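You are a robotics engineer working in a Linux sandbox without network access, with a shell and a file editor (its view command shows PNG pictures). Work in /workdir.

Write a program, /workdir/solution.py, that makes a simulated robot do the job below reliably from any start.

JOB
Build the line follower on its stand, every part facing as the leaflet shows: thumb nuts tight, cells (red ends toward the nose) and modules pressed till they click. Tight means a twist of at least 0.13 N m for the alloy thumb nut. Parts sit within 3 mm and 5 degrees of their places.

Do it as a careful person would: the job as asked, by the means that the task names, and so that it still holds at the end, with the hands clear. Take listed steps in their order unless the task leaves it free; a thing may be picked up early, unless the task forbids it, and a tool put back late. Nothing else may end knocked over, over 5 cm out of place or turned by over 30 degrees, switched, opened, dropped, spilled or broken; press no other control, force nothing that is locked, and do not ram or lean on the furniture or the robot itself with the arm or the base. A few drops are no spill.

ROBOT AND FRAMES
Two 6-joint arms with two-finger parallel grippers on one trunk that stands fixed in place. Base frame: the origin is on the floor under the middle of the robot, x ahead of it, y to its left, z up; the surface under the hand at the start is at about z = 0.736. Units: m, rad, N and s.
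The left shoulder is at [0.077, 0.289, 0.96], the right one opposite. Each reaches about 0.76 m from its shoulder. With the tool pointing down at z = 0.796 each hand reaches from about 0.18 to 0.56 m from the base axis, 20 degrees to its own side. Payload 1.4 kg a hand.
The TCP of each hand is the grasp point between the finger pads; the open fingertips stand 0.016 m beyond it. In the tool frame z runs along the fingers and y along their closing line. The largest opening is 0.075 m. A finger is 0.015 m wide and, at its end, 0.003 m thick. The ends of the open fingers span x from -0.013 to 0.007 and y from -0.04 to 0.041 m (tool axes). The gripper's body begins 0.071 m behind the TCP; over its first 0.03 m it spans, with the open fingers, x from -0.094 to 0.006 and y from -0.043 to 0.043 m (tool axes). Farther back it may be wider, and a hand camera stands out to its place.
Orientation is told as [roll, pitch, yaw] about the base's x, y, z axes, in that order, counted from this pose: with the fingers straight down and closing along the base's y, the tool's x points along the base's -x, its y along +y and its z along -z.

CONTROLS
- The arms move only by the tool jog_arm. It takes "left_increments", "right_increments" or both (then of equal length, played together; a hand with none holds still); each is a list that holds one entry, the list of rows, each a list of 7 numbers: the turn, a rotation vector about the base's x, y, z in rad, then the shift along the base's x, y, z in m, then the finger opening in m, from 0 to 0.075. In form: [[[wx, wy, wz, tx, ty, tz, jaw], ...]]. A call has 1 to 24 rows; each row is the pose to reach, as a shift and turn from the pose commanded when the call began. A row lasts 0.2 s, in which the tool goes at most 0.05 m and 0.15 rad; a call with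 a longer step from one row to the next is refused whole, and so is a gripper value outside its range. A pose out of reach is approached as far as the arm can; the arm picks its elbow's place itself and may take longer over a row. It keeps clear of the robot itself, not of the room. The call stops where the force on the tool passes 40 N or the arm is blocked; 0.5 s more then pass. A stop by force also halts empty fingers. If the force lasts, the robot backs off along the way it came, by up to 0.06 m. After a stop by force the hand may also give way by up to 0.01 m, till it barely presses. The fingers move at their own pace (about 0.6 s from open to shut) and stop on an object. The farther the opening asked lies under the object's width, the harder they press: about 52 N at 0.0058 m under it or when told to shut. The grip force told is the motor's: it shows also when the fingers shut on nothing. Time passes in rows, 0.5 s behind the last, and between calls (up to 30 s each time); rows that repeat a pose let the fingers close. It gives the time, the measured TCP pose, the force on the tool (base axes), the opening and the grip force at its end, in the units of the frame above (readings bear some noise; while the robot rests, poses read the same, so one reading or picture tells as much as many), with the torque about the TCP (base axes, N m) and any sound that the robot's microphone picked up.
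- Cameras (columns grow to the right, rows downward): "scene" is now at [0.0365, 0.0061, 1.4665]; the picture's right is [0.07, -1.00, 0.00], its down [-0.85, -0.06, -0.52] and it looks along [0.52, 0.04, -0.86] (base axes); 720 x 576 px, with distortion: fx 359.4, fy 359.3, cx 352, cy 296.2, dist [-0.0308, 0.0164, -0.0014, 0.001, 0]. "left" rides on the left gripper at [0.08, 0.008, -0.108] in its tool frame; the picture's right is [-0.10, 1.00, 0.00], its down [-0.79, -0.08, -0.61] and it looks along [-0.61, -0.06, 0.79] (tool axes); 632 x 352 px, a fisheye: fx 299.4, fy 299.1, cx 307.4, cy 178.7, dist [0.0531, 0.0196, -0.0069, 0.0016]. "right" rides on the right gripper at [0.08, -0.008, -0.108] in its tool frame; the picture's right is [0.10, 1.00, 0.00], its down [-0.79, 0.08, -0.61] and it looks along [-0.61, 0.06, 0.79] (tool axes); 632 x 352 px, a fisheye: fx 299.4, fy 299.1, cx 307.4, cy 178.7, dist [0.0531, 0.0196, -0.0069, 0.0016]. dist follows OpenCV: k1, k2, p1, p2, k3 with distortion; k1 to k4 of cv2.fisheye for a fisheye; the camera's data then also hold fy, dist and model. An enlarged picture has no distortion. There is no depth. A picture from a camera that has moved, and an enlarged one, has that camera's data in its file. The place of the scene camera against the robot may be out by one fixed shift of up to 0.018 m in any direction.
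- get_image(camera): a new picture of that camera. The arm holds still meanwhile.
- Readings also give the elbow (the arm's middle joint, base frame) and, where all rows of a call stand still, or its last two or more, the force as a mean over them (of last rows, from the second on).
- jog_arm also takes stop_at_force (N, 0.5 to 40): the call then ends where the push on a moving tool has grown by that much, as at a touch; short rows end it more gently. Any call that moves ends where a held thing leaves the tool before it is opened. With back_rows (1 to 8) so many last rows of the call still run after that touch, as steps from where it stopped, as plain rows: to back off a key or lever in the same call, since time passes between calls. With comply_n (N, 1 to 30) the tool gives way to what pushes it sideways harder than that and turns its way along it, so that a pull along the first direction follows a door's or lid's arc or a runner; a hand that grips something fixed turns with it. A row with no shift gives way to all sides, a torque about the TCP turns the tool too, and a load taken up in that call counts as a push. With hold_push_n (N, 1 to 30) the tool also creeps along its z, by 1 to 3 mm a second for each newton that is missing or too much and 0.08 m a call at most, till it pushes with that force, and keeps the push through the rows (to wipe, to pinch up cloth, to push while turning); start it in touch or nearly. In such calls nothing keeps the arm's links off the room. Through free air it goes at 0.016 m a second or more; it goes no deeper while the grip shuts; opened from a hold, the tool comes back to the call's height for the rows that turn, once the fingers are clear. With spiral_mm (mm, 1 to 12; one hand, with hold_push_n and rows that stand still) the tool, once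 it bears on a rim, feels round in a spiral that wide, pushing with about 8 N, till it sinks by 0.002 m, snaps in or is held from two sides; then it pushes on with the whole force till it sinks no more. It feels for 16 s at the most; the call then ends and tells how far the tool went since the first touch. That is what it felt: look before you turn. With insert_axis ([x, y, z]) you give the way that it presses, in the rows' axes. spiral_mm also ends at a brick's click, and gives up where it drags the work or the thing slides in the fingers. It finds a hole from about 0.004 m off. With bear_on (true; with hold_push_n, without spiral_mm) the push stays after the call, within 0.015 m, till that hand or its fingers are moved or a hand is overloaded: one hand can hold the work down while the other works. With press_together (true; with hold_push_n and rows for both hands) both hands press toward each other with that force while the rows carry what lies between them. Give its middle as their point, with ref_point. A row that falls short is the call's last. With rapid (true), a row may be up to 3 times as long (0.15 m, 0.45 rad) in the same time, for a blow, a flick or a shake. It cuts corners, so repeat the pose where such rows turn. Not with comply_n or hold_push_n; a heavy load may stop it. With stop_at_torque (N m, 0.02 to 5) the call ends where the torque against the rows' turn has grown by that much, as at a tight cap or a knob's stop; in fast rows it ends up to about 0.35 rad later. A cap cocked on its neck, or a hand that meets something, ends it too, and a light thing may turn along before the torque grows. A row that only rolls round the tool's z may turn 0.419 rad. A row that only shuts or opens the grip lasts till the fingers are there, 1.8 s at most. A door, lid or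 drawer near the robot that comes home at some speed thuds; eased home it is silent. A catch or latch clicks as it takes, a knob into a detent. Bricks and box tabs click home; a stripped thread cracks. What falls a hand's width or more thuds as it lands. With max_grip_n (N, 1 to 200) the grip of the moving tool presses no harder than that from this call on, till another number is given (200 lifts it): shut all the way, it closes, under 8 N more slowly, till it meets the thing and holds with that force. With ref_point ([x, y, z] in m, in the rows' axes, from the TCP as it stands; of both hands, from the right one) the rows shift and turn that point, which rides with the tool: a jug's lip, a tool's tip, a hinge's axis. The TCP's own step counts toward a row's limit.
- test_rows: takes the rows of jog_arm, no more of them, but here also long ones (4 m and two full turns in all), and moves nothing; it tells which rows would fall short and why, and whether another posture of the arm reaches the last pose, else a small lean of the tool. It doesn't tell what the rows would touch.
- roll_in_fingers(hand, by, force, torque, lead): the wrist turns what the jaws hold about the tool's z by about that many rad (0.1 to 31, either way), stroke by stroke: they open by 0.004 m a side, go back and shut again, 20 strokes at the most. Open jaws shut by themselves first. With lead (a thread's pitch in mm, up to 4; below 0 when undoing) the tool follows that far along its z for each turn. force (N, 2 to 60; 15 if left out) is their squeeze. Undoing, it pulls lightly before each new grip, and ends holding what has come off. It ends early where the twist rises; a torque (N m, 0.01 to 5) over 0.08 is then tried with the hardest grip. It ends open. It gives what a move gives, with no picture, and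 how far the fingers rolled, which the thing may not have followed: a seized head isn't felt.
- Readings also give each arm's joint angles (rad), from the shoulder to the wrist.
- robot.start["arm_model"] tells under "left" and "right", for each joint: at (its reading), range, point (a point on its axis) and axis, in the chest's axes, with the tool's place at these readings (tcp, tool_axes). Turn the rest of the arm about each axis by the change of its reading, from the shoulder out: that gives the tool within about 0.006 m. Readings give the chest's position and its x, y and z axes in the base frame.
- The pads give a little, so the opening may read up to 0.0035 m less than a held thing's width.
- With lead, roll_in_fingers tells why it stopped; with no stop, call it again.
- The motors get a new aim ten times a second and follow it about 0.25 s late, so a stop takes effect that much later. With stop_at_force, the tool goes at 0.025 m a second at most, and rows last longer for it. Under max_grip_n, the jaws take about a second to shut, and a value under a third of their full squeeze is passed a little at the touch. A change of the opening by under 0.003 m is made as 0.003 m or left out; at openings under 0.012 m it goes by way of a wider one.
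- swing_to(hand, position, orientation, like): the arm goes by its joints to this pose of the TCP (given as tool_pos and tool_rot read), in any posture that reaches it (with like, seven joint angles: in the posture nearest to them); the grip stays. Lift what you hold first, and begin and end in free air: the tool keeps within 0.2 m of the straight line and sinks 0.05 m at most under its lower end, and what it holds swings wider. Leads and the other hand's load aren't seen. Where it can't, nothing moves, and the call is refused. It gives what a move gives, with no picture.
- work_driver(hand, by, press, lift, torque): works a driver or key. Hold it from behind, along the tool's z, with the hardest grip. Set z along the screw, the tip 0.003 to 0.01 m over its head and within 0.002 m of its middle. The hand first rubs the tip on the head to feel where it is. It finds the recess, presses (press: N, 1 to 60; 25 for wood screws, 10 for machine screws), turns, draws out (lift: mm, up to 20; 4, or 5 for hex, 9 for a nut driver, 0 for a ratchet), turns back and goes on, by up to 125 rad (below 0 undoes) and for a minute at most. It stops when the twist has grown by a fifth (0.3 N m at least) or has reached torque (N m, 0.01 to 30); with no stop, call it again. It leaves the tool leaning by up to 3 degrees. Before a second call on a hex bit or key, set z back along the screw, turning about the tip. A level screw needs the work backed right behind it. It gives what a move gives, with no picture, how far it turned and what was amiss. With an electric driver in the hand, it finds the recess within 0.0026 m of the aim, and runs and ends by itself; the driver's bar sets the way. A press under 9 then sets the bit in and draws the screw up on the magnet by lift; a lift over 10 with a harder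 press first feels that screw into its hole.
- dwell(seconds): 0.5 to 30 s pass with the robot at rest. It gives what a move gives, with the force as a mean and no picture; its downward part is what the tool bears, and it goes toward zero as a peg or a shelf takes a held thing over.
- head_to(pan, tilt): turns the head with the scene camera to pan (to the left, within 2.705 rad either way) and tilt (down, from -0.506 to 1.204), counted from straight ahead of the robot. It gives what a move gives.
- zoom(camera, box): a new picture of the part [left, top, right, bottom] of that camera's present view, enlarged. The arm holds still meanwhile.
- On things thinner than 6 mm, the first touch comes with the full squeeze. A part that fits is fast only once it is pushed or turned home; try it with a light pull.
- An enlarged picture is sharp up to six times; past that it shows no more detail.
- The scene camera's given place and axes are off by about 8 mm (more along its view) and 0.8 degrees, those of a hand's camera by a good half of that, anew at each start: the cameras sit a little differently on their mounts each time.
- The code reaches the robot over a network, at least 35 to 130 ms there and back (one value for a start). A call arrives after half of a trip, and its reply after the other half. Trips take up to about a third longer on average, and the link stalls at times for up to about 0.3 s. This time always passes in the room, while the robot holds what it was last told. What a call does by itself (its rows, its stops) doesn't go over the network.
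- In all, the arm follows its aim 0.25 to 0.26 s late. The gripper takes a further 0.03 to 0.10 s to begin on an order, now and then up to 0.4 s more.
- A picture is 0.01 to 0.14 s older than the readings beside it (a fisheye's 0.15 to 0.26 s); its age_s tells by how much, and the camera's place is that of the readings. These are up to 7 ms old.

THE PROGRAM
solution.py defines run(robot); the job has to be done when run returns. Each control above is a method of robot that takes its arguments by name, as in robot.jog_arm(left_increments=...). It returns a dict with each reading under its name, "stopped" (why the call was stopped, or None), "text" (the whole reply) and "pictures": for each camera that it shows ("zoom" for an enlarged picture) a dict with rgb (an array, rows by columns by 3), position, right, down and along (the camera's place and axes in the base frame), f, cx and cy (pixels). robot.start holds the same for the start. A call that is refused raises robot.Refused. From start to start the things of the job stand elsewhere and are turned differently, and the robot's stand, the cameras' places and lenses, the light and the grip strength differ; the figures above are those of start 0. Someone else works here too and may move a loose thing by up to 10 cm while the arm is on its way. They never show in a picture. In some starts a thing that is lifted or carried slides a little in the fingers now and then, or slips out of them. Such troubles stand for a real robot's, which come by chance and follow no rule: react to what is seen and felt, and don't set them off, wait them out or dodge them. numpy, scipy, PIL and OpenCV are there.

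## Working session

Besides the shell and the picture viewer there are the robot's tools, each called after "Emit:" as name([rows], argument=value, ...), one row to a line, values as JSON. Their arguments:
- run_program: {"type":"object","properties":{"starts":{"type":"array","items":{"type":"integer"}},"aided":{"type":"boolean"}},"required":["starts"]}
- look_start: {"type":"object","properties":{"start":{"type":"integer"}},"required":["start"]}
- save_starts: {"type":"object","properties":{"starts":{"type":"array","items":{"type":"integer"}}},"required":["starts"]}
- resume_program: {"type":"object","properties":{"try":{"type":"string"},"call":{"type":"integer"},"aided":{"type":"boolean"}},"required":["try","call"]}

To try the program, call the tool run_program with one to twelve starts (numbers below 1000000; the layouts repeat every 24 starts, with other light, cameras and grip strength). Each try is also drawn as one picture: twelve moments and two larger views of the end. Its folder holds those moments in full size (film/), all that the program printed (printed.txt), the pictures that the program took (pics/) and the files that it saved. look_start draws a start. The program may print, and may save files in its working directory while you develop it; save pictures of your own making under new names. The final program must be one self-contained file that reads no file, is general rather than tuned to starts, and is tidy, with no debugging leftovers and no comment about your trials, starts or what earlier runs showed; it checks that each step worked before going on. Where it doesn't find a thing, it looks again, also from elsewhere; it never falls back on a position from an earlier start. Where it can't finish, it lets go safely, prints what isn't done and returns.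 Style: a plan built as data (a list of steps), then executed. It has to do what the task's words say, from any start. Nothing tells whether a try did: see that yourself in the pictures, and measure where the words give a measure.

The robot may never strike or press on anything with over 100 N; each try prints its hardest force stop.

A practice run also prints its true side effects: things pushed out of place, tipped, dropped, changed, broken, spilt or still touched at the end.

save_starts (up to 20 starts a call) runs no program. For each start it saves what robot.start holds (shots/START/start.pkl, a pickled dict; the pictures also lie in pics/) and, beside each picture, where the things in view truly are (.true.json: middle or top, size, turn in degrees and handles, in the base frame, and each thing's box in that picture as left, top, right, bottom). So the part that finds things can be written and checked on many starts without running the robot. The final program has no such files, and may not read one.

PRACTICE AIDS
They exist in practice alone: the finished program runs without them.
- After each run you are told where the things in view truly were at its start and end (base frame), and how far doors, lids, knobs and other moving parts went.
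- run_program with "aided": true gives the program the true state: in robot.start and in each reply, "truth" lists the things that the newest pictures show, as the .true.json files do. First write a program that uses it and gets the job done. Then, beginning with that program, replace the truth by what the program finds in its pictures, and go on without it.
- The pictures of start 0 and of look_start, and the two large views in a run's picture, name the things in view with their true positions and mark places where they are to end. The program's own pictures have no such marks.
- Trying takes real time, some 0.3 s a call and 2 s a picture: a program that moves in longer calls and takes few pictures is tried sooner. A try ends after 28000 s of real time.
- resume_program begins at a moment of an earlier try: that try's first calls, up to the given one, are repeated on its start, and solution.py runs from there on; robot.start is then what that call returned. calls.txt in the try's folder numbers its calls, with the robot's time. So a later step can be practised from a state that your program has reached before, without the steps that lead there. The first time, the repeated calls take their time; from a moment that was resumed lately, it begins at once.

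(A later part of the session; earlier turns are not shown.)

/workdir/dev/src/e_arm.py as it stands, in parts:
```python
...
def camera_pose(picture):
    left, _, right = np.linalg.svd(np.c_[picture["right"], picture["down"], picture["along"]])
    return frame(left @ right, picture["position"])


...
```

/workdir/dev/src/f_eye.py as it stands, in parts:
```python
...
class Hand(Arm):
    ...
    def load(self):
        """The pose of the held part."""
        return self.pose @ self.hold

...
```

```bash
cd /workdir/dev; cat src/g_sight.py; cat C | head -30
```

```text
# ----------------------------------------------------------------------------
# Noticing things on the bench and telling what they are
# ----------------------------------------------------------------------------

MAIN_COLOURS = {"drive unit": "yellow", "clamp bar": "red", "deck": "white", "cell": "green", "buzzer": "orange",
                "driver": "red", "controller": "blue", "range sensor": "teal", "line sensor": "purple"}
COMPASS = rot_z(np.arange(16) * np.pi / 8)[:, 0]
LONG = 0.06
SURE = 0.7


def within_reach(points):
    """Whether places belong to that part of the bench where things may lie."""
    x, y = np.abs(points[..., 0]), points[..., 1]
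    return (x < 0.59) & (y > -0.35) & (y < np.where(x > 0.225, 0.29, 0.16))


class Novelty:
    """How a picture, at a coarser scale, differs from the known bodies in it."""

    def __init__(self, view, bodies, scale, window):
        self.view, self.scale, self.maps = view, scale, {}
        small = cv2.resize(view.smooth(0.3 * scale), None, fx=1 / scale, fy=1 / scale, interpolation=cv2.INTER_AREA)
        self.shape = small.shape[:2]
        self.pixels = (np.indices(self.shape)[::-1].transpose(1, 2, 0) + 0.5) * scale - 0.5
        depth, colour, owner, _ = trace(view, bodies, self.pixels.reshape(-1, 2))
        self.points = apply(view.pose, view.rays(self.pixels.reshape(-1, 2)) * depth[:, None]).reshape(small.shape)
        self.depth, self.owner = depth.reshape(self.shape), owner.reshape(self.shape)
        self.expected = tones(colour ** 2, 110).reshape(small.shape)
        self.bare, change = np.zeros(self.shape, bool), tones(small, view.level) - self.expected
        lighting = np.zeros_like(change) + np.median(change[self.owner >= 0], axis=0)
        for level in (0, TABLE):
            flat = ((np.abs(self.points[..., 2] - level) < 0.1 * MM) & (self.owner == 0)).astype(np.uint8)
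            inner = cv2.erode(flat, np.ones((3, 3))) > 0
            if inner.sum() > 60:
                self.bare |= inner
                lighting[flat > 0] = self.background(change, inner, window)[flat > 0]
        self.change = change - lighting
        self.surprise = self.oddness(self.change)

    @staticmethod
    def oddness(change):
        """Shadows make a surface darker, and hardly change its hue."""
        light = change[..., 0] / np.where(change[..., 0] > 0, 0.06, 0.16)
        return np.sqrt(light ** 2 + np.sum(change[..., 1:] ** 2, axis=-1) / (0.035 + 0.1 * np.abs(change[..., 0])) ** 2)

    def background(self, change, mask, window):
        smooth = np.zeros_like(change) + np.median(change[mask], axis=0)
        for width, tolerance in ((2 * window, 6), (window, 3), (window, 2)):
            weight = (mask / (1 + (self.oddness(change - smooth) / tolerance) ** 4)).astype(np.float32)[..., None]
            blurred = cv2.GaussianBlur(np.dstack([(change - smooth) * weight, weight]), (0, 0), width)
            smooth += blurred[..., :3] / (blurred[..., 3:] + 0.02)
        return smooth

    def spots(self, colours=()):
        """The middles of patches that stand out from the bare bench or have one of some colours; the plainest first."""
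        odd = self.bare & (self.surprise > 2.2)
        for colour in colours:
            alike = (self.evidence(0.8 * np.array(COLOURS[colour])) > 0.3) & (self.depth > 0.15)
            odd |= cv2.morphologyEx(alike.astype(np.uint8), cv2.MORPH_OPEN, np.ones((3, 3))) > 0
        odd = cv2.morphologyEx((odd & within_reach(self.points)).astype(np.uint8), cv2.MORPH_CLOSE, np.ones((3, 3)))
        count, labels = cv2.connectedComponents(odd)
        area = (self.depth * self.scale / self.view.f / MM) ** 2
        found = []
        for label in range(1, count):
            patch = labels == label
            weight = np.sum(area[patch] * np.minimum(self.surprise[patch], 6))
            floor = self.points[patch].mean(0)
            if weight > 150 and patch.sum() > 3 and norm(floor - self.view.pose[:3, 3]) < 0.45:
                found.append((weight, self.view.on_level(self.pixels[patch].mean(0), floor[2] + 0.007)[0]))
        return sorted(found, key=lambda item: -item[0])

    def evidence(self, colour):
        """For each place of the picture, how much better a colour explains it than the known bodies do."""
        key = tuple(np.round(colour / 10))
        if key not in self.maps:
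            meant = tones((10 * np.array(key)) ** 2, 110) - self.expected
            miss = (self.change - meant) / np.array([0.4, 0.14, 0.14])
            miss[..., 1:] /= 1 + 1.2 * np.linalg.norm(meant[..., 1:], axis=-1, keepdims=True)
            plain = np.where(self.bare, np.minimum(self.surprise, 8), np.minimum(self.surprise / 3, 2.5))
            self.maps[key] = np.log((1 + plain ** 2 / 2) / (2 + np.minimum(np.sum(miss ** 2, axis=-1), 40)))
        return self.maps[key]

    def score(self, solid, pose, reach=0, stride=1):
        """The evidence for a body at the best of some shifts, that shift, its area (mm2) and the share that shows."""
        corners = self.view.project(apply(pose, solid.corners))
        at, skip = (corners + 0.5) / self.scale, max(1, stride // 2)
        low, high = (np.clip(end, 0, self.shape[::-1]).astype(int) for end in (at.min(0), at.max(0) + 1))
        places = np.mgrid[low[1]:high[1]:skip, low[0]:high[0]:skip].reshape(2, -1)
        depth, colour, owner, _ = trace(self.view, [(solid, pose)], self.pixels[tuple(places)])
        shown = (owner == 0) & (depth < self.depth[tuple(places)] + 0.004)
        if not shown.any():
            return -np.inf, np.zeros(2), 0.0, 0.0
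        steps = stride * np.mgrid[-reach:reach + 1, -reach:reach + 1].reshape(2, -1, 1)
        at = np.clip(places[:, None, shown] + steps, 0, np.array(self.shape)[:, None, None] - 1)
        shades, which = np.unique(np.round(colour[shown], -1), axis=0, return_inverse=True)
        totals = sum(self.evidence(shade)[tuple(at[..., which.ravel() == k])].sum(1) for k, shade in enumerate(shades))
        area = (depth[shown].mean() * skip * self.scale / self.view.f / MM) ** 2
        share = self.view.inside(corners).mean() * shown.sum() / np.sum(owner == 0)
        return area * totals.max(), steps[::-1, totals.argmax(), 0] * self.scale, area * shown.sum(), share


@cache
def outer_points(kind):
    return skin(SOLIDS[kind], 0.005)


def lying(kind, R, place, terrain):
    """The pose of a part, turned so, that rests on the terrain with its middle over a place."""
    pose = frame(R, np.r_[place[:2], 0] - R @ SOLIDS[kind].middle)
    return shift(z=-terrain.clearance(apply(pose, outer_points(kind)))) @ pose


def on_sight_line(kind, R, view, pixel, terrain):
    """Likewise, with its middle seen at a pixel."""
    eye, points = view.pose[:3, 3], (outer_points(kind) - SOLIDS[kind].middle) @ R.T
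    ray = (view.on_level(pixel, 0)[0] - eye) / -eye[2]
    low, high = TABLE, min(0.11, eye[2] - 0.02)
    for count in (25, 25):
        heights = np.linspace(high, low, count)
        free = terrain.clearance(points + (eye + np.outer(heights - eye[2], ray))[:, None]) > 0
        last = count - 1 - np.argmax(free[::-1])
        high, low = heights[last], heights[min(last + 1, count - 1)]
    return frame(R, eye + (high - eye[2]) * ray - R @ SOLIDS[kind].middle)


def unlike(kind, turns, R, angle):
    """Whether a turn of a part looks different, by more than an angle, from all of some others."""
    return not turns or np.einsum("nab,sab->ns", turns, R @ SYMMETRIES[kind][:, :3, :3]).max() < 1 + 2 * np.cos(angle)


def leaning(kind, ways):
    """The turns in which a part may lie flat or leaning down some ways, each with the number of its stance."""
    leans = [np.eye(3)] + [rot(np.cross(UP, way) * angle * DEG) for angle in (13, 27, 40) for way in ways]
    return [(k, lean @ turn) for lean in leans for k, (R, _) in enumerate(stances(kind))
            for turn in headings(kind, R, 15 * DEG)]


@cache
def leaning_anyhow(kind):
    found = []
    for stance, R in leaning(kind, COMPASS):
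        if unlike(kind, [turn for _, turn in found], R, 13 * DEG):
            found.append((stance, R))
    return found


def likely_turns(kind, place, terrain):
    """At a step, a small part may lean down it; a long one may lie across anything near by."""
    solid = SOLIDS[kind]
    shares = [0.2, 0.4, 0.6] if solid.span > LONG else [0.4]
    heights = terrain.height(place + np.multiply.outer(shares, COMPASS * solid.span))
    if np.ptp(heights) < 0.004:
        return leaning(kind, [])
    if solid.span > LONG:
        return leaning_anyhow(kind)
    return leaning(kind, [unit((heights.mean() - heights[0]) @ COMPASS + 1e-9)])


@dataclass
class Finding:
    kind: str
    pose: np.ndarray
    match: float
    evidence: float
    area: float
    shown: float

    @property
    def worth(self):
        """Where colours tell, one good outline counts as much as another."""
        return max(self.evidence, 60 * self.match) * (0.3 + min(self.match, 0.8 if self.kind in MAIN_COLOURS else 1))

    @property
    def sound(self):
        """Colours and outline both speak for it, or else the outline alone does so beyond doubt."""
        needed = 0.75 if self.evidence < 0.25 * self.area else 0.45 if self.kind in MAIN_COLOURS else 0.58
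        return self.shown > 0.65 and self.match > needed


def examine(novelty, others, kind, pose, terrain):
    """Fit a part on the terrain to a picture, from a guess; the larger it is, the more its size tells its height."""
    solid, view = SOLIDS[kind], novelty.view
    per_mm, bulk = view.f * MM / norm(pose[:3, 3] - view.pose[:3, 3]), max(1.0, solid.span / 0.05)
    for reaches in ((max(2.4 * per_mm * bulk, 9), 7), (6, 3)):
        flat = np.ptp(terrain.height(apply(pose, outer_points(kind)))) < MM
        level = flat and settled(kind, pose[:3, :3])[2] @ pose[2, :3] > np.cos(6 * DEG)
        tilt, rise = (0.15, 0.15) if level else (5, 0.4)
        prior = stiffness(np.array([tilt, tilt, 8]) * DEG, np.array([3, 3, rise * bulk ** 2]) * bulk * MM)
        R, middle = pose[:3, :3], apply(pose, solid.middle)
        steep = unit(view.pose[:3, 3] - middle)[2] > 0.45
        resting = on_sight_line(kind, R, view, view.project(middle), terrain) if steep else lying(kind, R, middle,
                                                                                                  terrain)
        pose = pose if solid.span > LONG and reaches[0] < 9 else resting
        fit = fit_edges([view], [(solid, pose)], others, apply(pose, solid.middle), prior, reaches, spacing=4)
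        pose = fit.motion @ pose
    evidence, _, area, shown = novelty.score(solid, pose)
    return Finding(kind, pose, fit.match, evidence, area, shown)


def confirm(novelty, others, kind, pose, terrain):
    """Fit a part where it should be, and if need be from a little to each side."""
    findings = []
    for step in [np.zeros(3), *3.5 * MM * rot_z(np.arange(6) * np.pi / 3)[:, 0]]:
        findings.append(examine(novelty, others, kind, shift(*step) @ pose, terrain))
        if findings[-1].match > SURE:
            break
    return max(findings, key=lambda found: found.match)


def strip_gap(view, pose, others):
    """How much lighter the middle of a buzzer's base looks than its corners, on its x faces and its y faces.

    The gap between its two strips shows on the y faces; a face that is not seen gives 0.
    """
    eye = apply(inverse(pose), view.pose[:3, 3]) - [0, 0, 0.004]
    tone = tones(view.smooth(1.2), view.level)[..., 0]
    contrasts = []
    for axis in (0, 1):
        points = np.zeros((3, 3, 4, 3))
        points[..., axis] = 6.5 * np.sign(eye[axis])
        points[..., 1 - axis] = np.add.outer([-5.4, 0, 5.4], [-0.4, 0, 0.4])[..., None]
        points[..., 2] = [1.2, 1.8, 2.4, 3]
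        points = apply(pose, points.reshape(-1, 3) * MM)
        pixels = view.project(points)
        depths = trace(view, others + [(SOLIDS["buzzer"], pose)], pixels)[0]
        hidden = depths < apply(inverse(view.pose), points)[:, 2] - 0.003
        if abs(unit(eye)[axis]) < 0.4 or hidden.any() or not view.inside(pixels).all():
            contrasts.append(0.0)
        else:
            samples = cv2.remap(tone, pixels[None].astype(np.float32), None, cv2.INTER_LINEAR)
            left, middle, right = samples.reshape(3, -1).mean(1)
            contrasts.append(middle - min(left, right) + 1e-6)
    return contrasts


def likeliest_bore(view, pixels, place):
    """Which of some pixels looks most like a nut's bore, dark in an even ring, as a point level with a place."""
    rings = view.project(place + np.multiply.outer([MM, 4.5 * MM, 7 * MM],
                                                   COMPASS).reshape(-1, 3)) - view.project(place)
    tone = cv2.remap(tones(view.smooth(1.2), view.level)[..., 0], (pixels[:, None] + rings).astype(np.float32), None,
                     cv2.INTER_LINEAR)
    bore, ring = np.split(tone, [len(COMPASS)], axis=1)
    return view.on_level(pixels[np.argmax((ring.mean(1) - bore.mean(1)) / (ring.std(1) + 0.03))], place[2])[0]


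def identify(novelty, others, place, kinds, terrain):
    """What lies near a place in a close view: the findings, the best first."""
    view, guesses, findings = novelty.view, [], []
    distance = norm(place - view.pose[:3, 3])
    seen_at = np.linalg.norm(novelty.pixels - view.project(place), axis=2) * distance / view.f

    def aligned(kind, R, pixel, reach, share):
        stride = max(1, round(share * SOLIDS[kind].span * view.f / distance / novelty.scale))
        score, step, *_ = novelty.score(SOLIDS[kind], on_sight_line(kind, R, view, pixel, terrain), reach, stride)
        return score, pixel + step

    for kind in kinds:
        near = seen_at < SOLIDS[kind].span / 2 + 0.006
        colours = {name: np.array(COLOURS[name]) for name in {piece.colour for piece in SOLIDS[kind].pieces}}
        gains = np.max([novelty.evidence(shade * colour)[near] for colour in colours.values() for shade in (1, 0.6)],
                       0).clip(0)
        if kind not in MAIN_COLOURS:
            bore = likeliest_bore(view, novelty.pixels[seen_at < max(0.022, 1.5 * seen_at.min())], place + 0.005 * UP)
            findings.append(examine(novelty, others, kind, lying(kind, np.eye(3), bore, terrain), terrain))
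        elif novelty.evidence(0.8 * colours[MAIN_COLOURS[kind]])[near].clip(0).sum() < 0.1 * gains.sum():
            continue
        if gains.sum() > 10:
            middle = np.average(novelty.pixels[near], axis=0, weights=gains)
            guesses += [(*aligned(kind, R, middle, 6, 0.06), kind, stance, R)
                        for stance, R in likely_turns(kind, view.on_level(middle, place[2])[0], terrain)]
    guesses.sort(key=lambda guess: -guess[0])
    chosen, tried = {kind: [] for kind in kinds}, set()
    for rank, (score, pixel, kind, stance, R) in enumerate(guesses):
        rival = not chosen[kind] and score > 0.7 * guesses[0][0]
        wanted = rank < 40 and len(findings) < 9 or rival or kind == guesses[0][2] and (kind, stance) not in tried
        if wanted and unlike(kind, chosen[kind], R, 18 * DEG):
            tried.add((kind, stance))
            chosen[kind].append(R)
            pose = on_sight_line(kind, R, view, aligned(kind, R, pixel, 3, 0.03)[1], terrain)
            findings.append(examine(novelty, others, kind, pose, terrain))
    return sorted(findings, key=lambda found: -found.worth)
#!/usr/bin/env python
# C run half call[_tag]...  cropped round the held/first body, raw beside overlay
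import os,sys;os.chdir('/workdir/dev');sys.path.insert(0,'.')
from lib import *
run,half=sys.argv[1],int(sys.argv[2]);ims=[]
for a in sys.argv[3:]:
    r,_,a=a.rpartition('/');r=r or run;n,_,t=a.partition('_');n=int(n);f=open(folder(r)+'/snaps.pkl','rb');S=[]
    try:
        while True:
            x=loads(f)
            if x[0]==n and x[1].startswith(t): S.append(x)
            if x[0]>n: break
    except EOFError: pass
    shop,hand,p=stored(r,n)
    _,tag,pose,bodies,others=S[-1];v=View(p,pose);g=120/(p['rgb'].mean()+5)
    c=v.project(apply(bodies[0][1],bodies[0][0].middle)[None]);c=np.clip(np.ravel(c[0])[:2],half,632-half).astype(int)
    k=3;o=overlay(v,bodies,others,k,gain=g,spacing=4);raw=cv2.resize(np.clip(p['rgb'][...,::-1]*g,0,255).astype(np.uint8),None,fx=k,fy=k,interpolation=cv2.INTER_CUBIC)
    cr=[cv2.resize(i[k*(c[1]-half):k*(c[1]+half),k*(c[0]-half):k*(c[0]+half)],(480,480),interpolation=cv2.INTER_AREA) for i in (raw,o)]
    cv2.putText(cr[0],f'{n} {tag}',(3,14),0,.5,(0,255,255),1);ims.append(np.vstack(cr))
cv2.imwrite('/workdir/pics/m1.png',np.hstack(ims))
```

```bash
cd /workdir; cat > dev/sheet.py <<'E'
import sys,cv2,numpy as np,glob
run=sys.argv[1]; size=int(sys.argv[2]); ims=[]
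for n in sys.argv[3:]:
    f=glob.glob(f'/workdir/runs/{run}/pics/{int(n):03d}_*.png')
    if not f: continue
    im=cv2.imread(f[0]); im=np.clip(im*(120/(im.mean()+5)),0,255).astype(np.uint8)
    im=cv2.resize(im,(size,size),interpolation=cv2.INTER_AREA); cv2.putText(im,n,(3,14),0,.5,(0,255,255),1); ims.append(im)
per=max(1,1600//size)
while len(ims)%per and len(ims)>per: ims.append(np.zeros_like(ims[0]))
cv2.imwrite('/workdir/pics/m1.png',np.vstack([np.hstack(ims[i:i+per]) for i in range(0,len(ims),per)]))
E
python dev/sheet.py 053_start102 320 594 595 600 602 604 611 613 615 617 623 625 627 630 633 635 637 639 643 646 648 650 653 655 657 659
```

```text
(no output)
```

View /workdir/pics/m1.png

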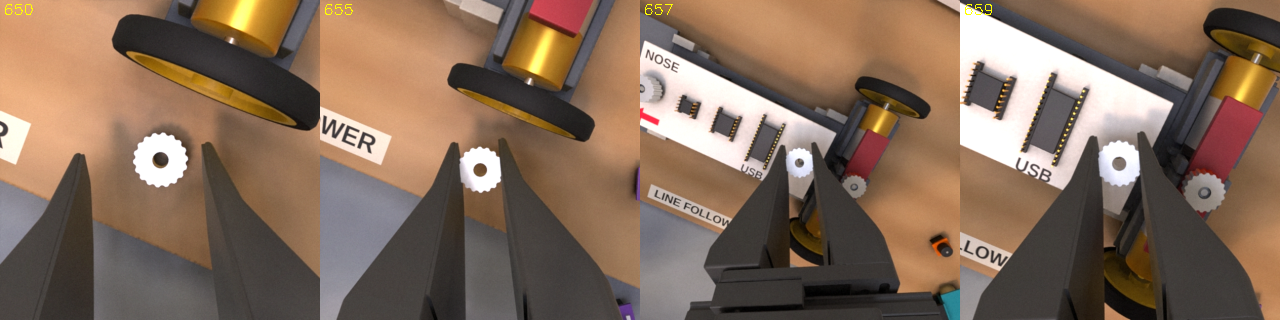

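```bash
cd /workdir; N=$(ls runs/053_start102/pics | grep png | cut -d_ -f1 | sort -n | awk '$1>=655 && $1<=760' | head -30); echo $N; python dev/sheet.py 053_start102 266 $N
```

```text
655 657 659 666 668 670 672 679 681 683 686 689 691 693 695 699 702 704 706 709 711 713 716 717 718 719 720 721 722 724
```

View /workdir/pics/m1.png

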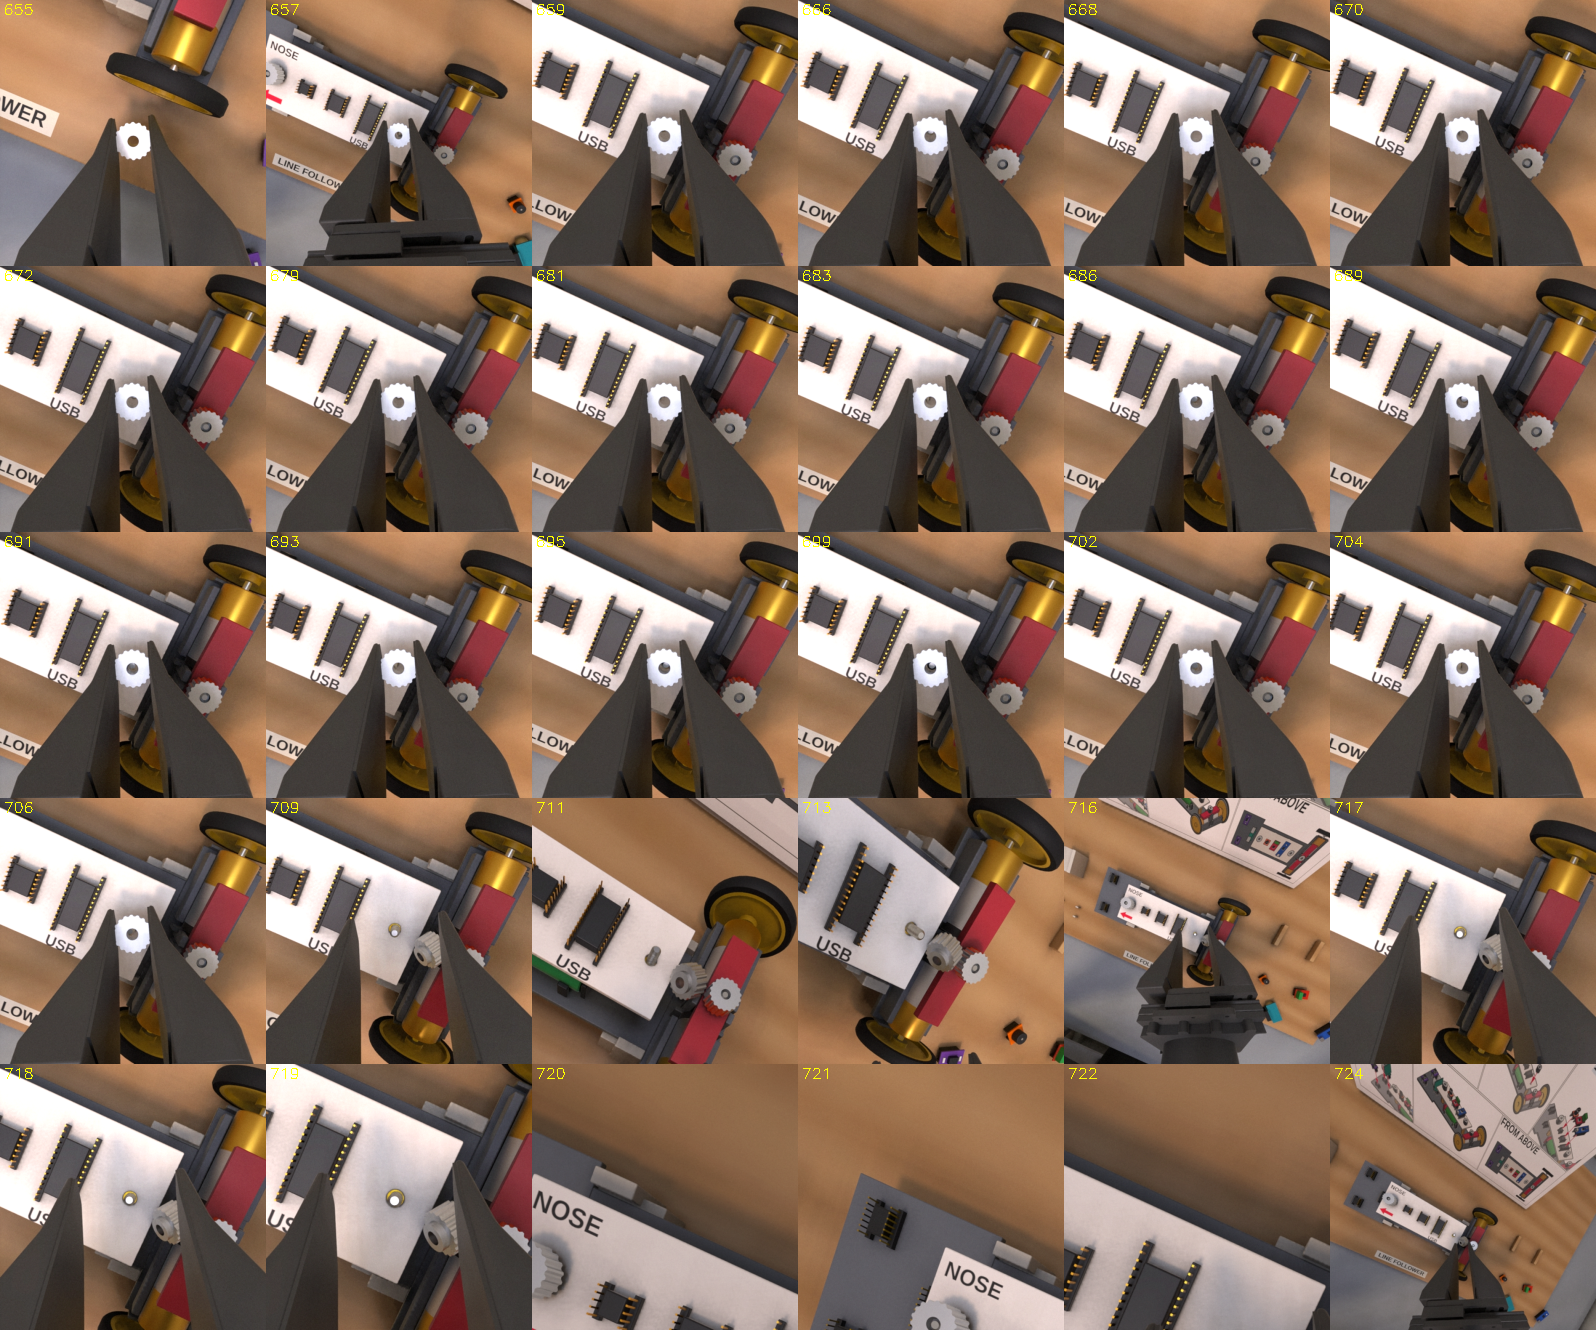

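```bash
cd /workdir/dev; cat src/l_fit.py src/k_handle.py
```

```text
# ----------------------------------------------------------------------------
# Fitting a held part to its seat
# ----------------------------------------------------------------------------

ABOVE_GATE = 3.2 * MM
PRESSES = (19, 26, 31, 35, 37)
PRESSED_AT = {"range sensor": (3.9, 0, 30), "driver": (0, -3, 11)}
FEELING = np.array([(0, 0), (1.2, 0), (-1.2, 0), (0, 0.6), (0, -0.6), (2.2, 0)]) * MM


@dataclass(frozen=True)
class Gate:
    """A narrow place on a part's way down (mm and degrees): how high above the seat it is, how far
    the part may be off there along x and y and turned about each axis, how far aside it is best led,
    how far below it the part has surely passed, by how much the part seems farther off than it is,
    how much of a benefit of the doubt its height gets after each vain try, and on which side a wall guides it."""
    height: float
    play: tuple
    turns: tuple
    aside: tuple = (0, 0)
    through: float = 1.8
    beyond: float = 0.5
    benefit: float = 0.0
    wall: tuple = (0, 0)

    def gauge(self, slant):
        """What counts is how far a part is from the slanted line along which it will be dipped."""
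        skew = np.eye(6)
        skew[3:5, 5] = -slant[:2]
        return skew / np.r_[np.radians(self.turns), np.multiply([*self.play, 2.0], MM)][:, None]


def height_over(hand, goal):
    middle = hand.held.solid.middle
    return apply(hand.load, middle)[2] - apply(goal, middle)[2]


def watch(shop, hand):
    """Look at the held part near its seat, where there is no room to make up for a big slide."""
    hold = hand.hold
    inspect(shop, hand)
    slide = difference(hand.hold, hold)
    if norm(slide[:3]) > 6 * DEG or norm(slide[3:]) > 4 * MM:
        raise Trouble(f"the {hand.held.kind} has slid in the fingers")


def line_up(shop, hand, target, point, gauge):
    """Bring the held part to a pose: roughly at first, and finely once the camera has seen it close by."""
    for _ in range(3):
        hand.settle(target @ inverse(hand.hold), point, gauge / 3, 2)
        watch(shop, hand)
        miss = twist_of(target @ inverse(hand.load), point)
        say('  line up', fmt(miss), gauge @ miss)  #D
        if norm(miss[3:]) < 5 * MM:
            break
    hand.settle(target @ inverse(hand.hold), point, gauge, 8)
    say('  lined  ', gauge @ twist_of(target @ inverse(hand.load), point))  #D


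def rub(hand, target, point, gate, width):
    """Let a part that bears lightly on a rim wander round a pose below it, so that it can drop in."""
    angles = np.arange(1, 15) * np.pi / 3.5
    sizes = width * np.minimum(1, np.linspace(4, 0.5, len(angles)))
    twists = [np.r_[0, 0, 0.5 * gate.turns[2] * DEG * np.sin(1.5 * angle), MM * np.cos(angle), MM * np.sin(angle), 0]
              for angle in angles]
    path = [hand.joints(motion(size * twist, point) @ target @ inverse(hand.hold))
            for size, twist in zip(sizes, twists)]
    hand.send(hand.aims_along(hand.q, [*path, hand.joints(target @ inverse(hand.hold))])[0])


def pass_gate(shop, hand, goal, gate, floor):
    """The part is dipped in by the shoulder alone: with all other joints at rest its way is known best."""
    sight = unit((apply(hand.load, hand.held.solid.middle) - hand.camera[:3, 3]) * [1, 1, 0])
    way = shift(*(gate.aside + gate.beyond * sight[:2]) * MM) @ goal
    height = gate.height * MM
    point = apply(way, hand.held.solid.middle * [1, 1, 0]) + height * UP
    depth = min(height - floor + 0.5 * MM, 4.5 * MM)
    mark = height - min(0.4 * depth, gate.through * MM)

    def passed():
        astray = norm(twist_of(hand.load @ inverse(way), point)[3:5])
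        return height_over(hand, goal) < mark and astray < 5.5 * MM

    for toward, across in FEELING:
        if passed():
            return
        swing = hand.calibration.jacobian(hand.q, point)[3:, 1]
        offset = toward * sight + across * np.cross(UP, sight)
        start = shift(*(offset + height * UP + ABOVE_GATE * swing / swing[2])) @ way
        if height_over(hand, start) < -2 * MM:
            hand.follow(hand.line(shift(z=MM - height_over(hand, start)) @ hand.pose, 0.002))
        elif height_over(hand, start) > 2.5 * MM:
            hand.approach(start @ inverse(hand.hold))
        line_up(shop, hand, start, point, gate.gauge(swing / swing[2]))
        fall = height_over(hand, goal) - height
        dipped = [hand.q + np.eye(6)[1] * sink / -swing[2] for sink in fall + depth * np.array([0, 0.45, 1, 1])]
        hand.send(list(hand.aim_for(np.array(dipped), np.eye(6)[1])))
        say('  dipped', fmt(difference(hand.load, goal)), 'gate', gate.height, hand.force)  #D
        if height_over(hand, goal) > height - 0.75 * depth:
            watch(shop, hand)
            say('  seen  ', fmt(difference(hand.load, goal)))  #D
        for width in (1.5, 3):
            if not passed():
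                rub(hand, shift(*np.multiply(gate.wall, width * MM), height - depth) @ way, point, gate, width)
                watch(shop, hand)
                say('  rubbed', fmt(difference(hand.load, goal)))  #D
        mark += gate.benefit * MM
    if not passed():
        raise Trouble(f"the {hand.held.kind} does not go into its seat")


def press(hand, point, force):
    hand.bear_down(point, force * np.array([0.3, 0.6, 0.85, 1, 1, 1, 1, 0.6, 0.25, 0]))


def press_home(shop, hand, goal, gate):
    """Press harder and harder until the part clicks, and then once more, as its seat may have a second catch."""
    for force in PRESSES:
        clicked = hand.clicks
        press(hand, apply(hand.load, hand.held.solid.middle), force)
        say('  pressed', force, hand.clicks, fmt(difference(hand.load, goal)), hand.force)  #D
        if clicked:
            return
        if not hand.clicks:
            inspect(shop, hand)
            miss = difference(hand.load, goal)
            say('  seen  ', fmt(miss))  #D
            if norm(miss[3:5]) > 1.1 * MM or norm(miss[:3]) > 4 * DEG:
                hand.follow(hand.line(shift(z=gate.height * MM + ABOVE_GATE - miss[5]) @ hand.pose, 0.002))
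                pass_gate(shop, hand, goal, gate, 0)


def prodding_pose(shop, part, point):
    """The hand and the pose, as upright as may be, in which the fingertips stand on a point of a part."""
    azimuths = (0, np.pi) if part.kind == "range sensor" else np.arange(12) * np.pi / 6
    turns = np.array([rot_z(azimuth) @ rot_y(lean * DEG) @ rot_x(cant * DEG) @ TOOL_DOWN
                      for azimuth in azimuths for lean in range(-30, 31, 10) for cant in (-12, 0, 12)])
    tools, terrain = frame(turns, point - turns @ TIP), shop.terrain(part)
    grips = Grips(tools, *np.outer([PROD, 0, PROD], np.ones(len(tools))))
    askew = 20 * tools[:, 2, 1] ** 2 - Terrain([part.body]).clearance(apply(tools, opened(FINGERTIPS, PROD)), 2) / MM
    costs = {hand: holds(hand, tools[None], grips, terrain, care=12)[0][0] + askew + (hand is not shop.working)
             for hand in shop.hands}
    hand = min(costs, key=lambda hand: costs[hand].min())
    if not np.isfinite(costs[hand].min()):
        raise Trouble(f"the {part.kind} cannot be pressed from above")
    return hand, tools[costs[hand].argmin()]


def press_from_above(shop, part, goal):
    """Where the pads slide before a part clicks, the fingertips are set on top of it; gives the hand that did it."""
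    spot = np.array(PRESSED_AT.get(part.kind, (0, 0, 10))) * MM
    hand, tool = prodding_pose(shop, part, apply(goal, spot))
    hand.jaw, hand.clicks = PROD, 0
    shop.travel(hand, hand.joints(shift(z=HOVER + 0.01) @ tool))
    guesses = [shift(z=height * MM) @ goal for height in (2, 7)]
    if not locate(shop, hand, part, guesses, goal) or norm((part.middle - apply(goal, part.solid.middle))[:2]) > 3 * MM:
        raise Trouble(f"the {part.kind} does not lie in the mouth of its seat")
    point = apply(part.pose, spot)
    tool = shift(*(point - apply(tool, TIP))) @ tool
    tool = shift(z=-Terrain([part.body]).clearance(apply(tool, opened(FINGERTIPS, PROD)))) @ tool
    hand.approach(shift(z=3 * MM) @ tool)
    hand.settle(shift(z=3 * MM) @ tool, point, np.diag(1 / np.r_[0.05, 0.05, 0.05, MM, MM, 2 * MM]))
    hand.approach(shift(z=-MM) @ tool)
    for force in PRESSES:
        clicked = hand.clicks
        press(hand, point, force)
        say('  prodded', force, hand.clicks, fmt(difference(hand.pose, tool)), hand.force)  #D
        if clicked:
            break
    withdraw(hand)
    if not hand.clicks:
        raise Trouble(f"the {part.kind} does not click")
    return hand


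def bed_down(shop, hand, goal, gate):
    """Rub a part down that hangs a little above its seat."""
    for width in (1.5, 3, 1.5):
        if height_over(hand, goal) > 1.5 * MM:
            rub(hand, shift(z=-1.5 * MM) @ goal, apply(goal, hand.held.solid.middle), gate, width)
            inspect(shop, hand)
            say('  bedded', fmt(difference(hand.load, goal)), hand.force)  #D


def insert(shop, hand, goal, gates):
    """Lead the held part down through its gates until it rests."""
    margin = 0.014 + 2 * np.sqrt(hand.calibration.doubt(hand.joints(goal @ inverse(hand.hold)))[5, 5])
    above = shift(*gates[0].aside * np.full(2, MM), gates[0].height * MM + margin) @ goal
    shop.travel(hand, hand.joints(above @ inverse(hand.hold)))
    inspect(shop, hand, 0.2)
    hand.clicks = 0
    for gate, floor in zip(gates, [gate.height * MM + ABOVE_GATE for gate in gates[1:]] + [0]):
        pass_gate(shop, hand, goal, gate, floor)
    if height_over(hand, goal) > 1.5 * MM:
        hand.approach(shift(z=-0.5 * MM) @ goal @ inverse(hand.hold))
    say('  down', fmt(difference(hand.load, goal)), hand.force)  #D
# ----------------------------------------------------------------------------
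# Picking up and putting down
# ----------------------------------------------------------------------------

HOVER = 0.03
PROD = 0.004
RAKING = 0.04
TIP = np.array([0, 0, 0.014])


def backed(tool, distance):
    """A pose of the tool, drawn back in the plane of its fingers and as steeply as may be."""
    closing = tool[:3, 1]
    return shift(*(distance * unit(UP - closing * closing[2]))) @ tool


def nearest_likeness(kind, pose, reference):
    """Of the poses in which a part looks the same, the one that is turned least from another."""
    likenesses = pose @ SYMMETRIES[kind]
    return likenesses[np.argmax(np.sum(likenesses[:, :3, :3] * reference[:3, :3], axis=(1, 2)))]


def see_held(shop, hand, view):
    """Find how a part sits in the fingers, where it may have slid or turned; false if it ought to show and does not."""
    tool, solid = view.pose @ inverse(hand.mount), hand.held.solid
    others = shop.landmarks() + shop.clutter() + [(gripper(hand.gap), tool)]
    axes, pivot = np.kron(np.eye(2), tool[:3, :3]), apply(tool, np.array([0, 0, 0.012]))

    def fitted(expected, start, spread, reaches):
        prior = axes @ stiffness(np.array([1, 3 * spread, 1]) * DEG,
                                 np.array([1.5 * spread, 0.5, 0.4 * spread]) * MM) @ axes.T
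        fit = fit_edges([view], [(solid, expected)], others, pivot, 4 * prior, reaches, start @ inverse(expected), 4)
        return fit, fit.motion @ expected

    fit, pose = fitted(tool @ hand.first_hold, tool @ hand.hold, 1, (16, 8, 4, 3))
    if fit.match < min(0.6, hand.match - 0.1):
        guesses = []
        for angle in np.array([0, -10, 10, -22, 22, -36, 36]) * DEG:
            turned = turn_about(rot(tool[:3, 1] * angle), pivot) @ tool @ hand.hold
            for score, turn in search_shift(view, [(solid, turned)], others, 0.1 * view.f):
                guesses.append((score * (1 - 0.4 * abs(angle)), shift(*(apply(turn, pivot) - pivot)) @ turned))
        starts = [guess for _, guess in sorted(guesses, key=lambda guess: -guess[0])[:3]]
        ray = unit(pivot - view.pose[:3, 3])
        starts = [shift(*(depth * MM * ray)) @ start for start in starts for depth in (0, 7, -7)]
        slid = max([(fit, pose)] + [fitted(start, start, 5, (14, 7, 4, 3)) for start in starts],
                   key=lambda item: item[0].worth)
        say('  slide search', fit.match, fit.worth, slid[0].match, slid[0].worth, fmt(axes.T @ twist_of(slid[1] @ inverse(pose), pivot)))  #D
        if slid[0].match > max(0.3, fit.match + 0.1):
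            fit, pose = slid
            hand.first_hold = inverse(tool) @ pose
    say('  held', fit.match, fmt(axes.T @ twist_of(pose @ inverse(tool @ hand.hold), pivot)))  #D
    if fit.match > 0.3:
        hand.hold, hand.match = inverse(tool) @ pose, fit.match
    snap('held', view, shop.landmarks() + hand.bodies(tool), shop.clutter())  #D
    return not 0 < fit.match <= 0.3


def view_of_held(shop, hand, width=0.0):
    return shop.look(hand, apply(hand.load, hand.held.solid.middle), max(width, 0.13, hand.held.solid.span + 0.03))


def inspect(shop, hand, width=0.0):
    """Look at a held part and at what is round it, and once more closely if it does not show."""
    if not any(see_held(shop, hand, view_of_held(shop, hand, size)) for size in (width, 0)):
        raise Trouble(f"the {hand.held.kind} does not show in the fingers")


def close_on(shop, part, start):
    """From above a part, bring the fingers round it and shut them."""
    hand, grip, width = start.hand, start.grip, start.width
    tool = part.pose @ grip
    hand.approach(tool)
    say('  at grip', fmt(difference(hand.pose, tool)))  #D
    hand.settle(tool, apply(tool, TIP), np.diag(1 / np.r_[[min(0.03, 0.5 * MM / width)] * 3, MM, MM, 0.8 * MM]))
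    miss = inverse(hand.pose) @ tool
    say('  settled', fmt(difference(hand.pose, tool)), hand.force)  #D
    if norm(miss[:3, 3]) > 0.004:
        raise Trouble(f"the fingers do not get round the {part.kind}")
    hand.grip(width - 0.005 if width > 0.012 else 0, 0)
    say('  gripped', hand.gap / MM, 'of', width / MM, hand.reply[hand.hand + '_grasp_force'])  #D
    if not width - 0.0042 < hand.gap < width + 0.001 + 0.02 * abs(start.skew):
        raise Trouble(f"the fingers have missed the {part.kind}")
    in_plane = difference(inverse(hand.pose) @ tool, np.eye(4)) * [0, 1, 0, 1, 0, 1]
    hand.hold = hand.first_hold = moved(np.eye(4), in_plane) @ inverse(grip)
    hand.held, hand.width, hand.weight, hand.match = part, width, WEIGHTS.get(part.kind, 0.0), 1.0
    part.on_rest = part.on_chassis = False
    shop.parts.remove(part)


def rake_strokes(shop, journey):
    """The ways to set the fingertips behind a part and draw it along: each one's cost, hand, first pose and way."""
    part, terrain = journey.part, shop.terrain()
    outline, fingers = apply(part.pose, outer_points(part.kind)), opened(np.vstack([FINGERTIPS, FINGER_ROOTS]), PROD)
    turns = np.array([rot_z(azimuth) @ rot_y(lean * DEG) @ rot_z(roll) @ TOOL_DOWN
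                      for azimuth in np.arange(24) * np.pi / 12
                      for lean in (8, 25, 40, 50, 57) for roll in np.arange(12) * np.pi / 6])
    soles = np.c_[turns[:, :2, 2] * 0.015, apply(frame(turns), opened(FINGERTIPS, PROD))[..., 2].min(1)]
    for way, share in itertools.product(COMPASS, (0.35, 0.65)):
        drops = journey.terrain.clearance(outline + np.outer(np.linspace(0.2, 1, 9) * RAKING, way)[:, None], 2)
        if drops.min() < -2 * MM:
            continue
        later = copy.copy(journey)
        later.part = Part(part.kind, shift(*RAKING * way) @ part.pose)
        worth = min(later.any_start().cost, 30 + 10 * way[1]) + drops.max() / MM + 8 * share
        tools = frame(turns, np.r_[part.middle[:2],
                                   np.interp(share, (0, 1), (outline[:, 2].min(), outline[:, 2].max()))] - soles)
        for _ in range(int(part.solid.span / 0.004) + 12):
            tools[terrain.clearance(apply(tools, fingers), 3) < 0, :3, 3] -= 2 * MM * way
        stroke = np.array([shift(*step) @ tools for step in (HOVER * UP, 0 * way, RAKING / 2 * way, RAKING * way)])
        clear = ((terrain.clearance(apply(tools, fingers), 3) >= 0)
                 & (journey.terrain.clearance(apply(stroke, fingers), 3).min(0) >= 0)
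                 & (terrain.clearance(apply(stroke, HAND_BODY), 7).min(0) > 0.004))
        for hand in shop.hands:
            q = hand.calibration.rough_joints(stroke)
            effort = strain(q).max(0)
            possible = clear & (effort < 1) & (plinth_clearance(hand, q).min(0) > 0)
            costs = np.where(possible, worth + 3 * effort + 3 * turns[:, 2, 2] - 2 * np.abs(turns[:, :, 1] @ way),
                             np.inf)
            if possible.any():
                yield costs.min(), hand, tools[costs.argmin()], way


def rake(shop, journey):
    """Draw a part that cannot be gripped to where it can."""
    part, expected = journey.part, journey.part.middle
    stroke = None if part.on_rest else min(rake_strokes(shop, journey), key=lambda stroke: stroke[0], default=None)
    if stroke is None:
        check_on(shop, shop.go_and_see(part.middle, 0.4, [hand.camera[:3, 3] for hand in shop.hands]), part)
        raise Trouble(f"there is no way to grip the {part.kind}")
    _, hand, tool, way = stroke
    say('rake', part.kind, stroke[0], hand.hand, way, 'along', tool[:3, 2], 'closing', tool[:3, 1], (apply(tool, np.array([0, 0, .015])) - part.middle) / MM)  #D
    hand.jaw = PROD
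    shop.travel(hand, hand.joints(shift(z=HOVER) @ tool))
    check_on(shop, hand, part)
    if norm(part.middle - expected) < 0.005:
        tool = shift(*(part.middle - expected)) @ tool
        hand.approach(tool)
        hand.settle(tool, apply(tool, TIP), np.diag(1 / np.repeat([0.05, 1.5 * MM], 3)))
        say('  behind', fmt(difference(hand.pose, tool)), hand.force)  #D
        hand.follow(hand.line(shift(*(RAKING + 0.004) * way) @ tool, 0.004))
        say('  raked', fmt(difference(hand.pose, tool)), hand.force)  #D
        part.pose = lying(part.kind, part.pose[:3, :3], part.middle + RAKING * way, journey.terrain)
        hand.follow(hand.line(shift(*(HOVER * UP - 0.008 * way)) @ hand.pose, 0.008))


def pick_up(shop, journey):
    """Take the part of a journey from where it lies; gives the hand that holds it."""
    part = journey.part
    for _ in range(4):
        start, expected = journey.start(), part.pose
        if not np.isfinite(start.cost):
            rake(shop, journey)
            continue
        hand, skew = start.hand, inverse(expected) @ turn_about(rot_z(start.skew), part.middle) @ expected
        grip, hand.jaw = skew @ start.grip, start.opening
        shop.travel(hand, hand.joints(backed(expected @ grip, HOVER)))
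        check_on(shop, hand, part)
        part.pose = nearest_likeness(part.kind, part.pose, expected)
        change = difference(part.pose @ grip, expected @ grip)
        say('  found off by', fmt(change))  #D
        if norm(change[3:]) < 0.005 and norm(change[:3]) < 9 * DEG:
            part.pose = part.pose @ skew
            close_on(shop, part, start)
            hand.follow(hand.line(backed(hand.pose, HOVER), 0.011))
            inspect(shop, hand)
            return hand
    raise Trouble(f"the {part.kind} is never where it was seen")


def let_go(shop, hand, opening):
    """Open the fingers, so that the part belongs to the bench again."""
    part = hand.give_up()
    shop.parts.append(part)
    hand.grip(opening)
    return part


def withdraw(hand):
    hand.follow(hand.line(backed(hand.pose, 0.024), 0.009))


def put_down(shop, hand, pose, opening):
    kind, terrain = hand.held.kind, shop.terrain()
    shop.travel(hand, hand.joints(shift(z=0.02) @ pose @ inverse(hand.hold)))
    if not see_held(shop, hand, view_of_held(shop, hand, 0.3)):
        see_held(shop, hand, view_of_held(shop, hand))
    tool = pose @ inverse(hand.hold)
    fingers = apply(tool, opened(FINGERTIPS, [hand.width, opening]).reshape(-1, 3))
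    tool = shift(z=max(0.0, -terrain.clearance(fingers))) @ tool
    hand.approach(tool)
    say('  put down', fmt(difference(hand.load, pose)), hand.force)  #D
    part = let_go(shop, hand, opening)
    part.pose = lying(kind, settled(kind, pose[:3, :3]), part.middle, terrain)
    withdraw(hand)
```

```bash
cd /workdir; cat > dev/crops.py <<'E'
import sys,cv2,numpy as np,glob,json
run=sys.argv[1]; half=int(sys.argv[2]); size=int(sys.argv[3]); ims=[]
for n in sys.argv[4:]:
    f=glob.glob(f'/workdir/runs/{run}/pics/{int(n):03d}_*.png')
    if not f: continue
    im=cv2.imread(f[0]); c=im.shape[0]//2; im=im[c-half:c+half,c-half:c+half]; im=np.clip(im*(130/(im.mean()+5)),0,255).astype(np.uint8)
    j=json.load(open(f[0][:-3]+'json')); print(n,j['position'],j['along'],j['f'])
    im=cv2.resize(im,(size,size),interpolation=cv2.INTER_CUBIC); cv2.putText(im,n,(3,14),0,.5,(0,255,255),1); ims.append(im)
per=max(1,1600//size)
while len(ims)%per and len(ims)>per: ims.append(np.zeros_like(ims[0]))
cv2.imwrite('/workdir/pics/m1.png',np.vstack([np.hstack(ims[i:i+per]) for i in range(0,len(ims),per)]))
E
python dev/crops.py 053_start102 80 320 659 666 668 670 672 679 681 683 686 689 691 693 695 699 702 704 706 709
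```

```text
659 [0.5571, 0.0035, 0.9807] [-0.1826, -0.0971, -0.9783] 705.2
666 [0.5566, 0.0076, 0.9784] [-0.1722, -0.1008, -0.9799] 705.2
668 [0.5615, 0.0087, 0.9905] [-0.1638, -0.1174, -0.9795] 704.8
670 [0.5598, 0.0095, 0.9857] [-0.1657, -0.1121, -0.9798] 705.2
672 [0.5576, 0.0076, 0.9797] [-0.1916, -0.1041, -0.9759] 705.2
679 [0.5557, 0.0077, 0.978] [-0.1737, -0.1043, -0.9793] 705.2
681 [0.5604, 0.0086, 0.9839] [-0.1719, -0.1087, -0.9791] 705.5
683 [0.5613, 0.0094, 0.984] [-0.1685, -0.1115, -0.9794] 705.5
686 [0.5597, 0.0086, 0.9793] [-0.1795, -0.1038, -0.9783] 705.9
689 [0.5571, 0.0119, 0.9769] [-0.1725, -0.117, -0.978] 705.9
691 [0.5608, 0.0102, 0.9799] [-0.1796, -0.1044, -0.9782] 705.9
693 [0.5631, 0.0102, 0.985] [-0.1738, -0.1131, -0.9783] 706.6
695 [0.5607, 0.0075, 0.9765] [-0.2004, -0.1016, -0.9744] 707.3
699 [0.5615, 0.0085, 0.9747] [-0.2003, -0.1014, -0.9745] 707.3
702 [0.5608, 0.0101, 0.9796] [-0.1792, -0.102, -0.9785] 707.3
704 [0.5625, 0.0109, 0.9821] [-0.168, -0.116, -0.9789] 707.3
706 [0.5601, 0.0099, 0.9817] [-0.1702, -0.1078, -0.9795] 707.3
709 [0.5602, 0.0099, 1.0098] [-0.1638, -0.1112, -0.9803] 836.5
```

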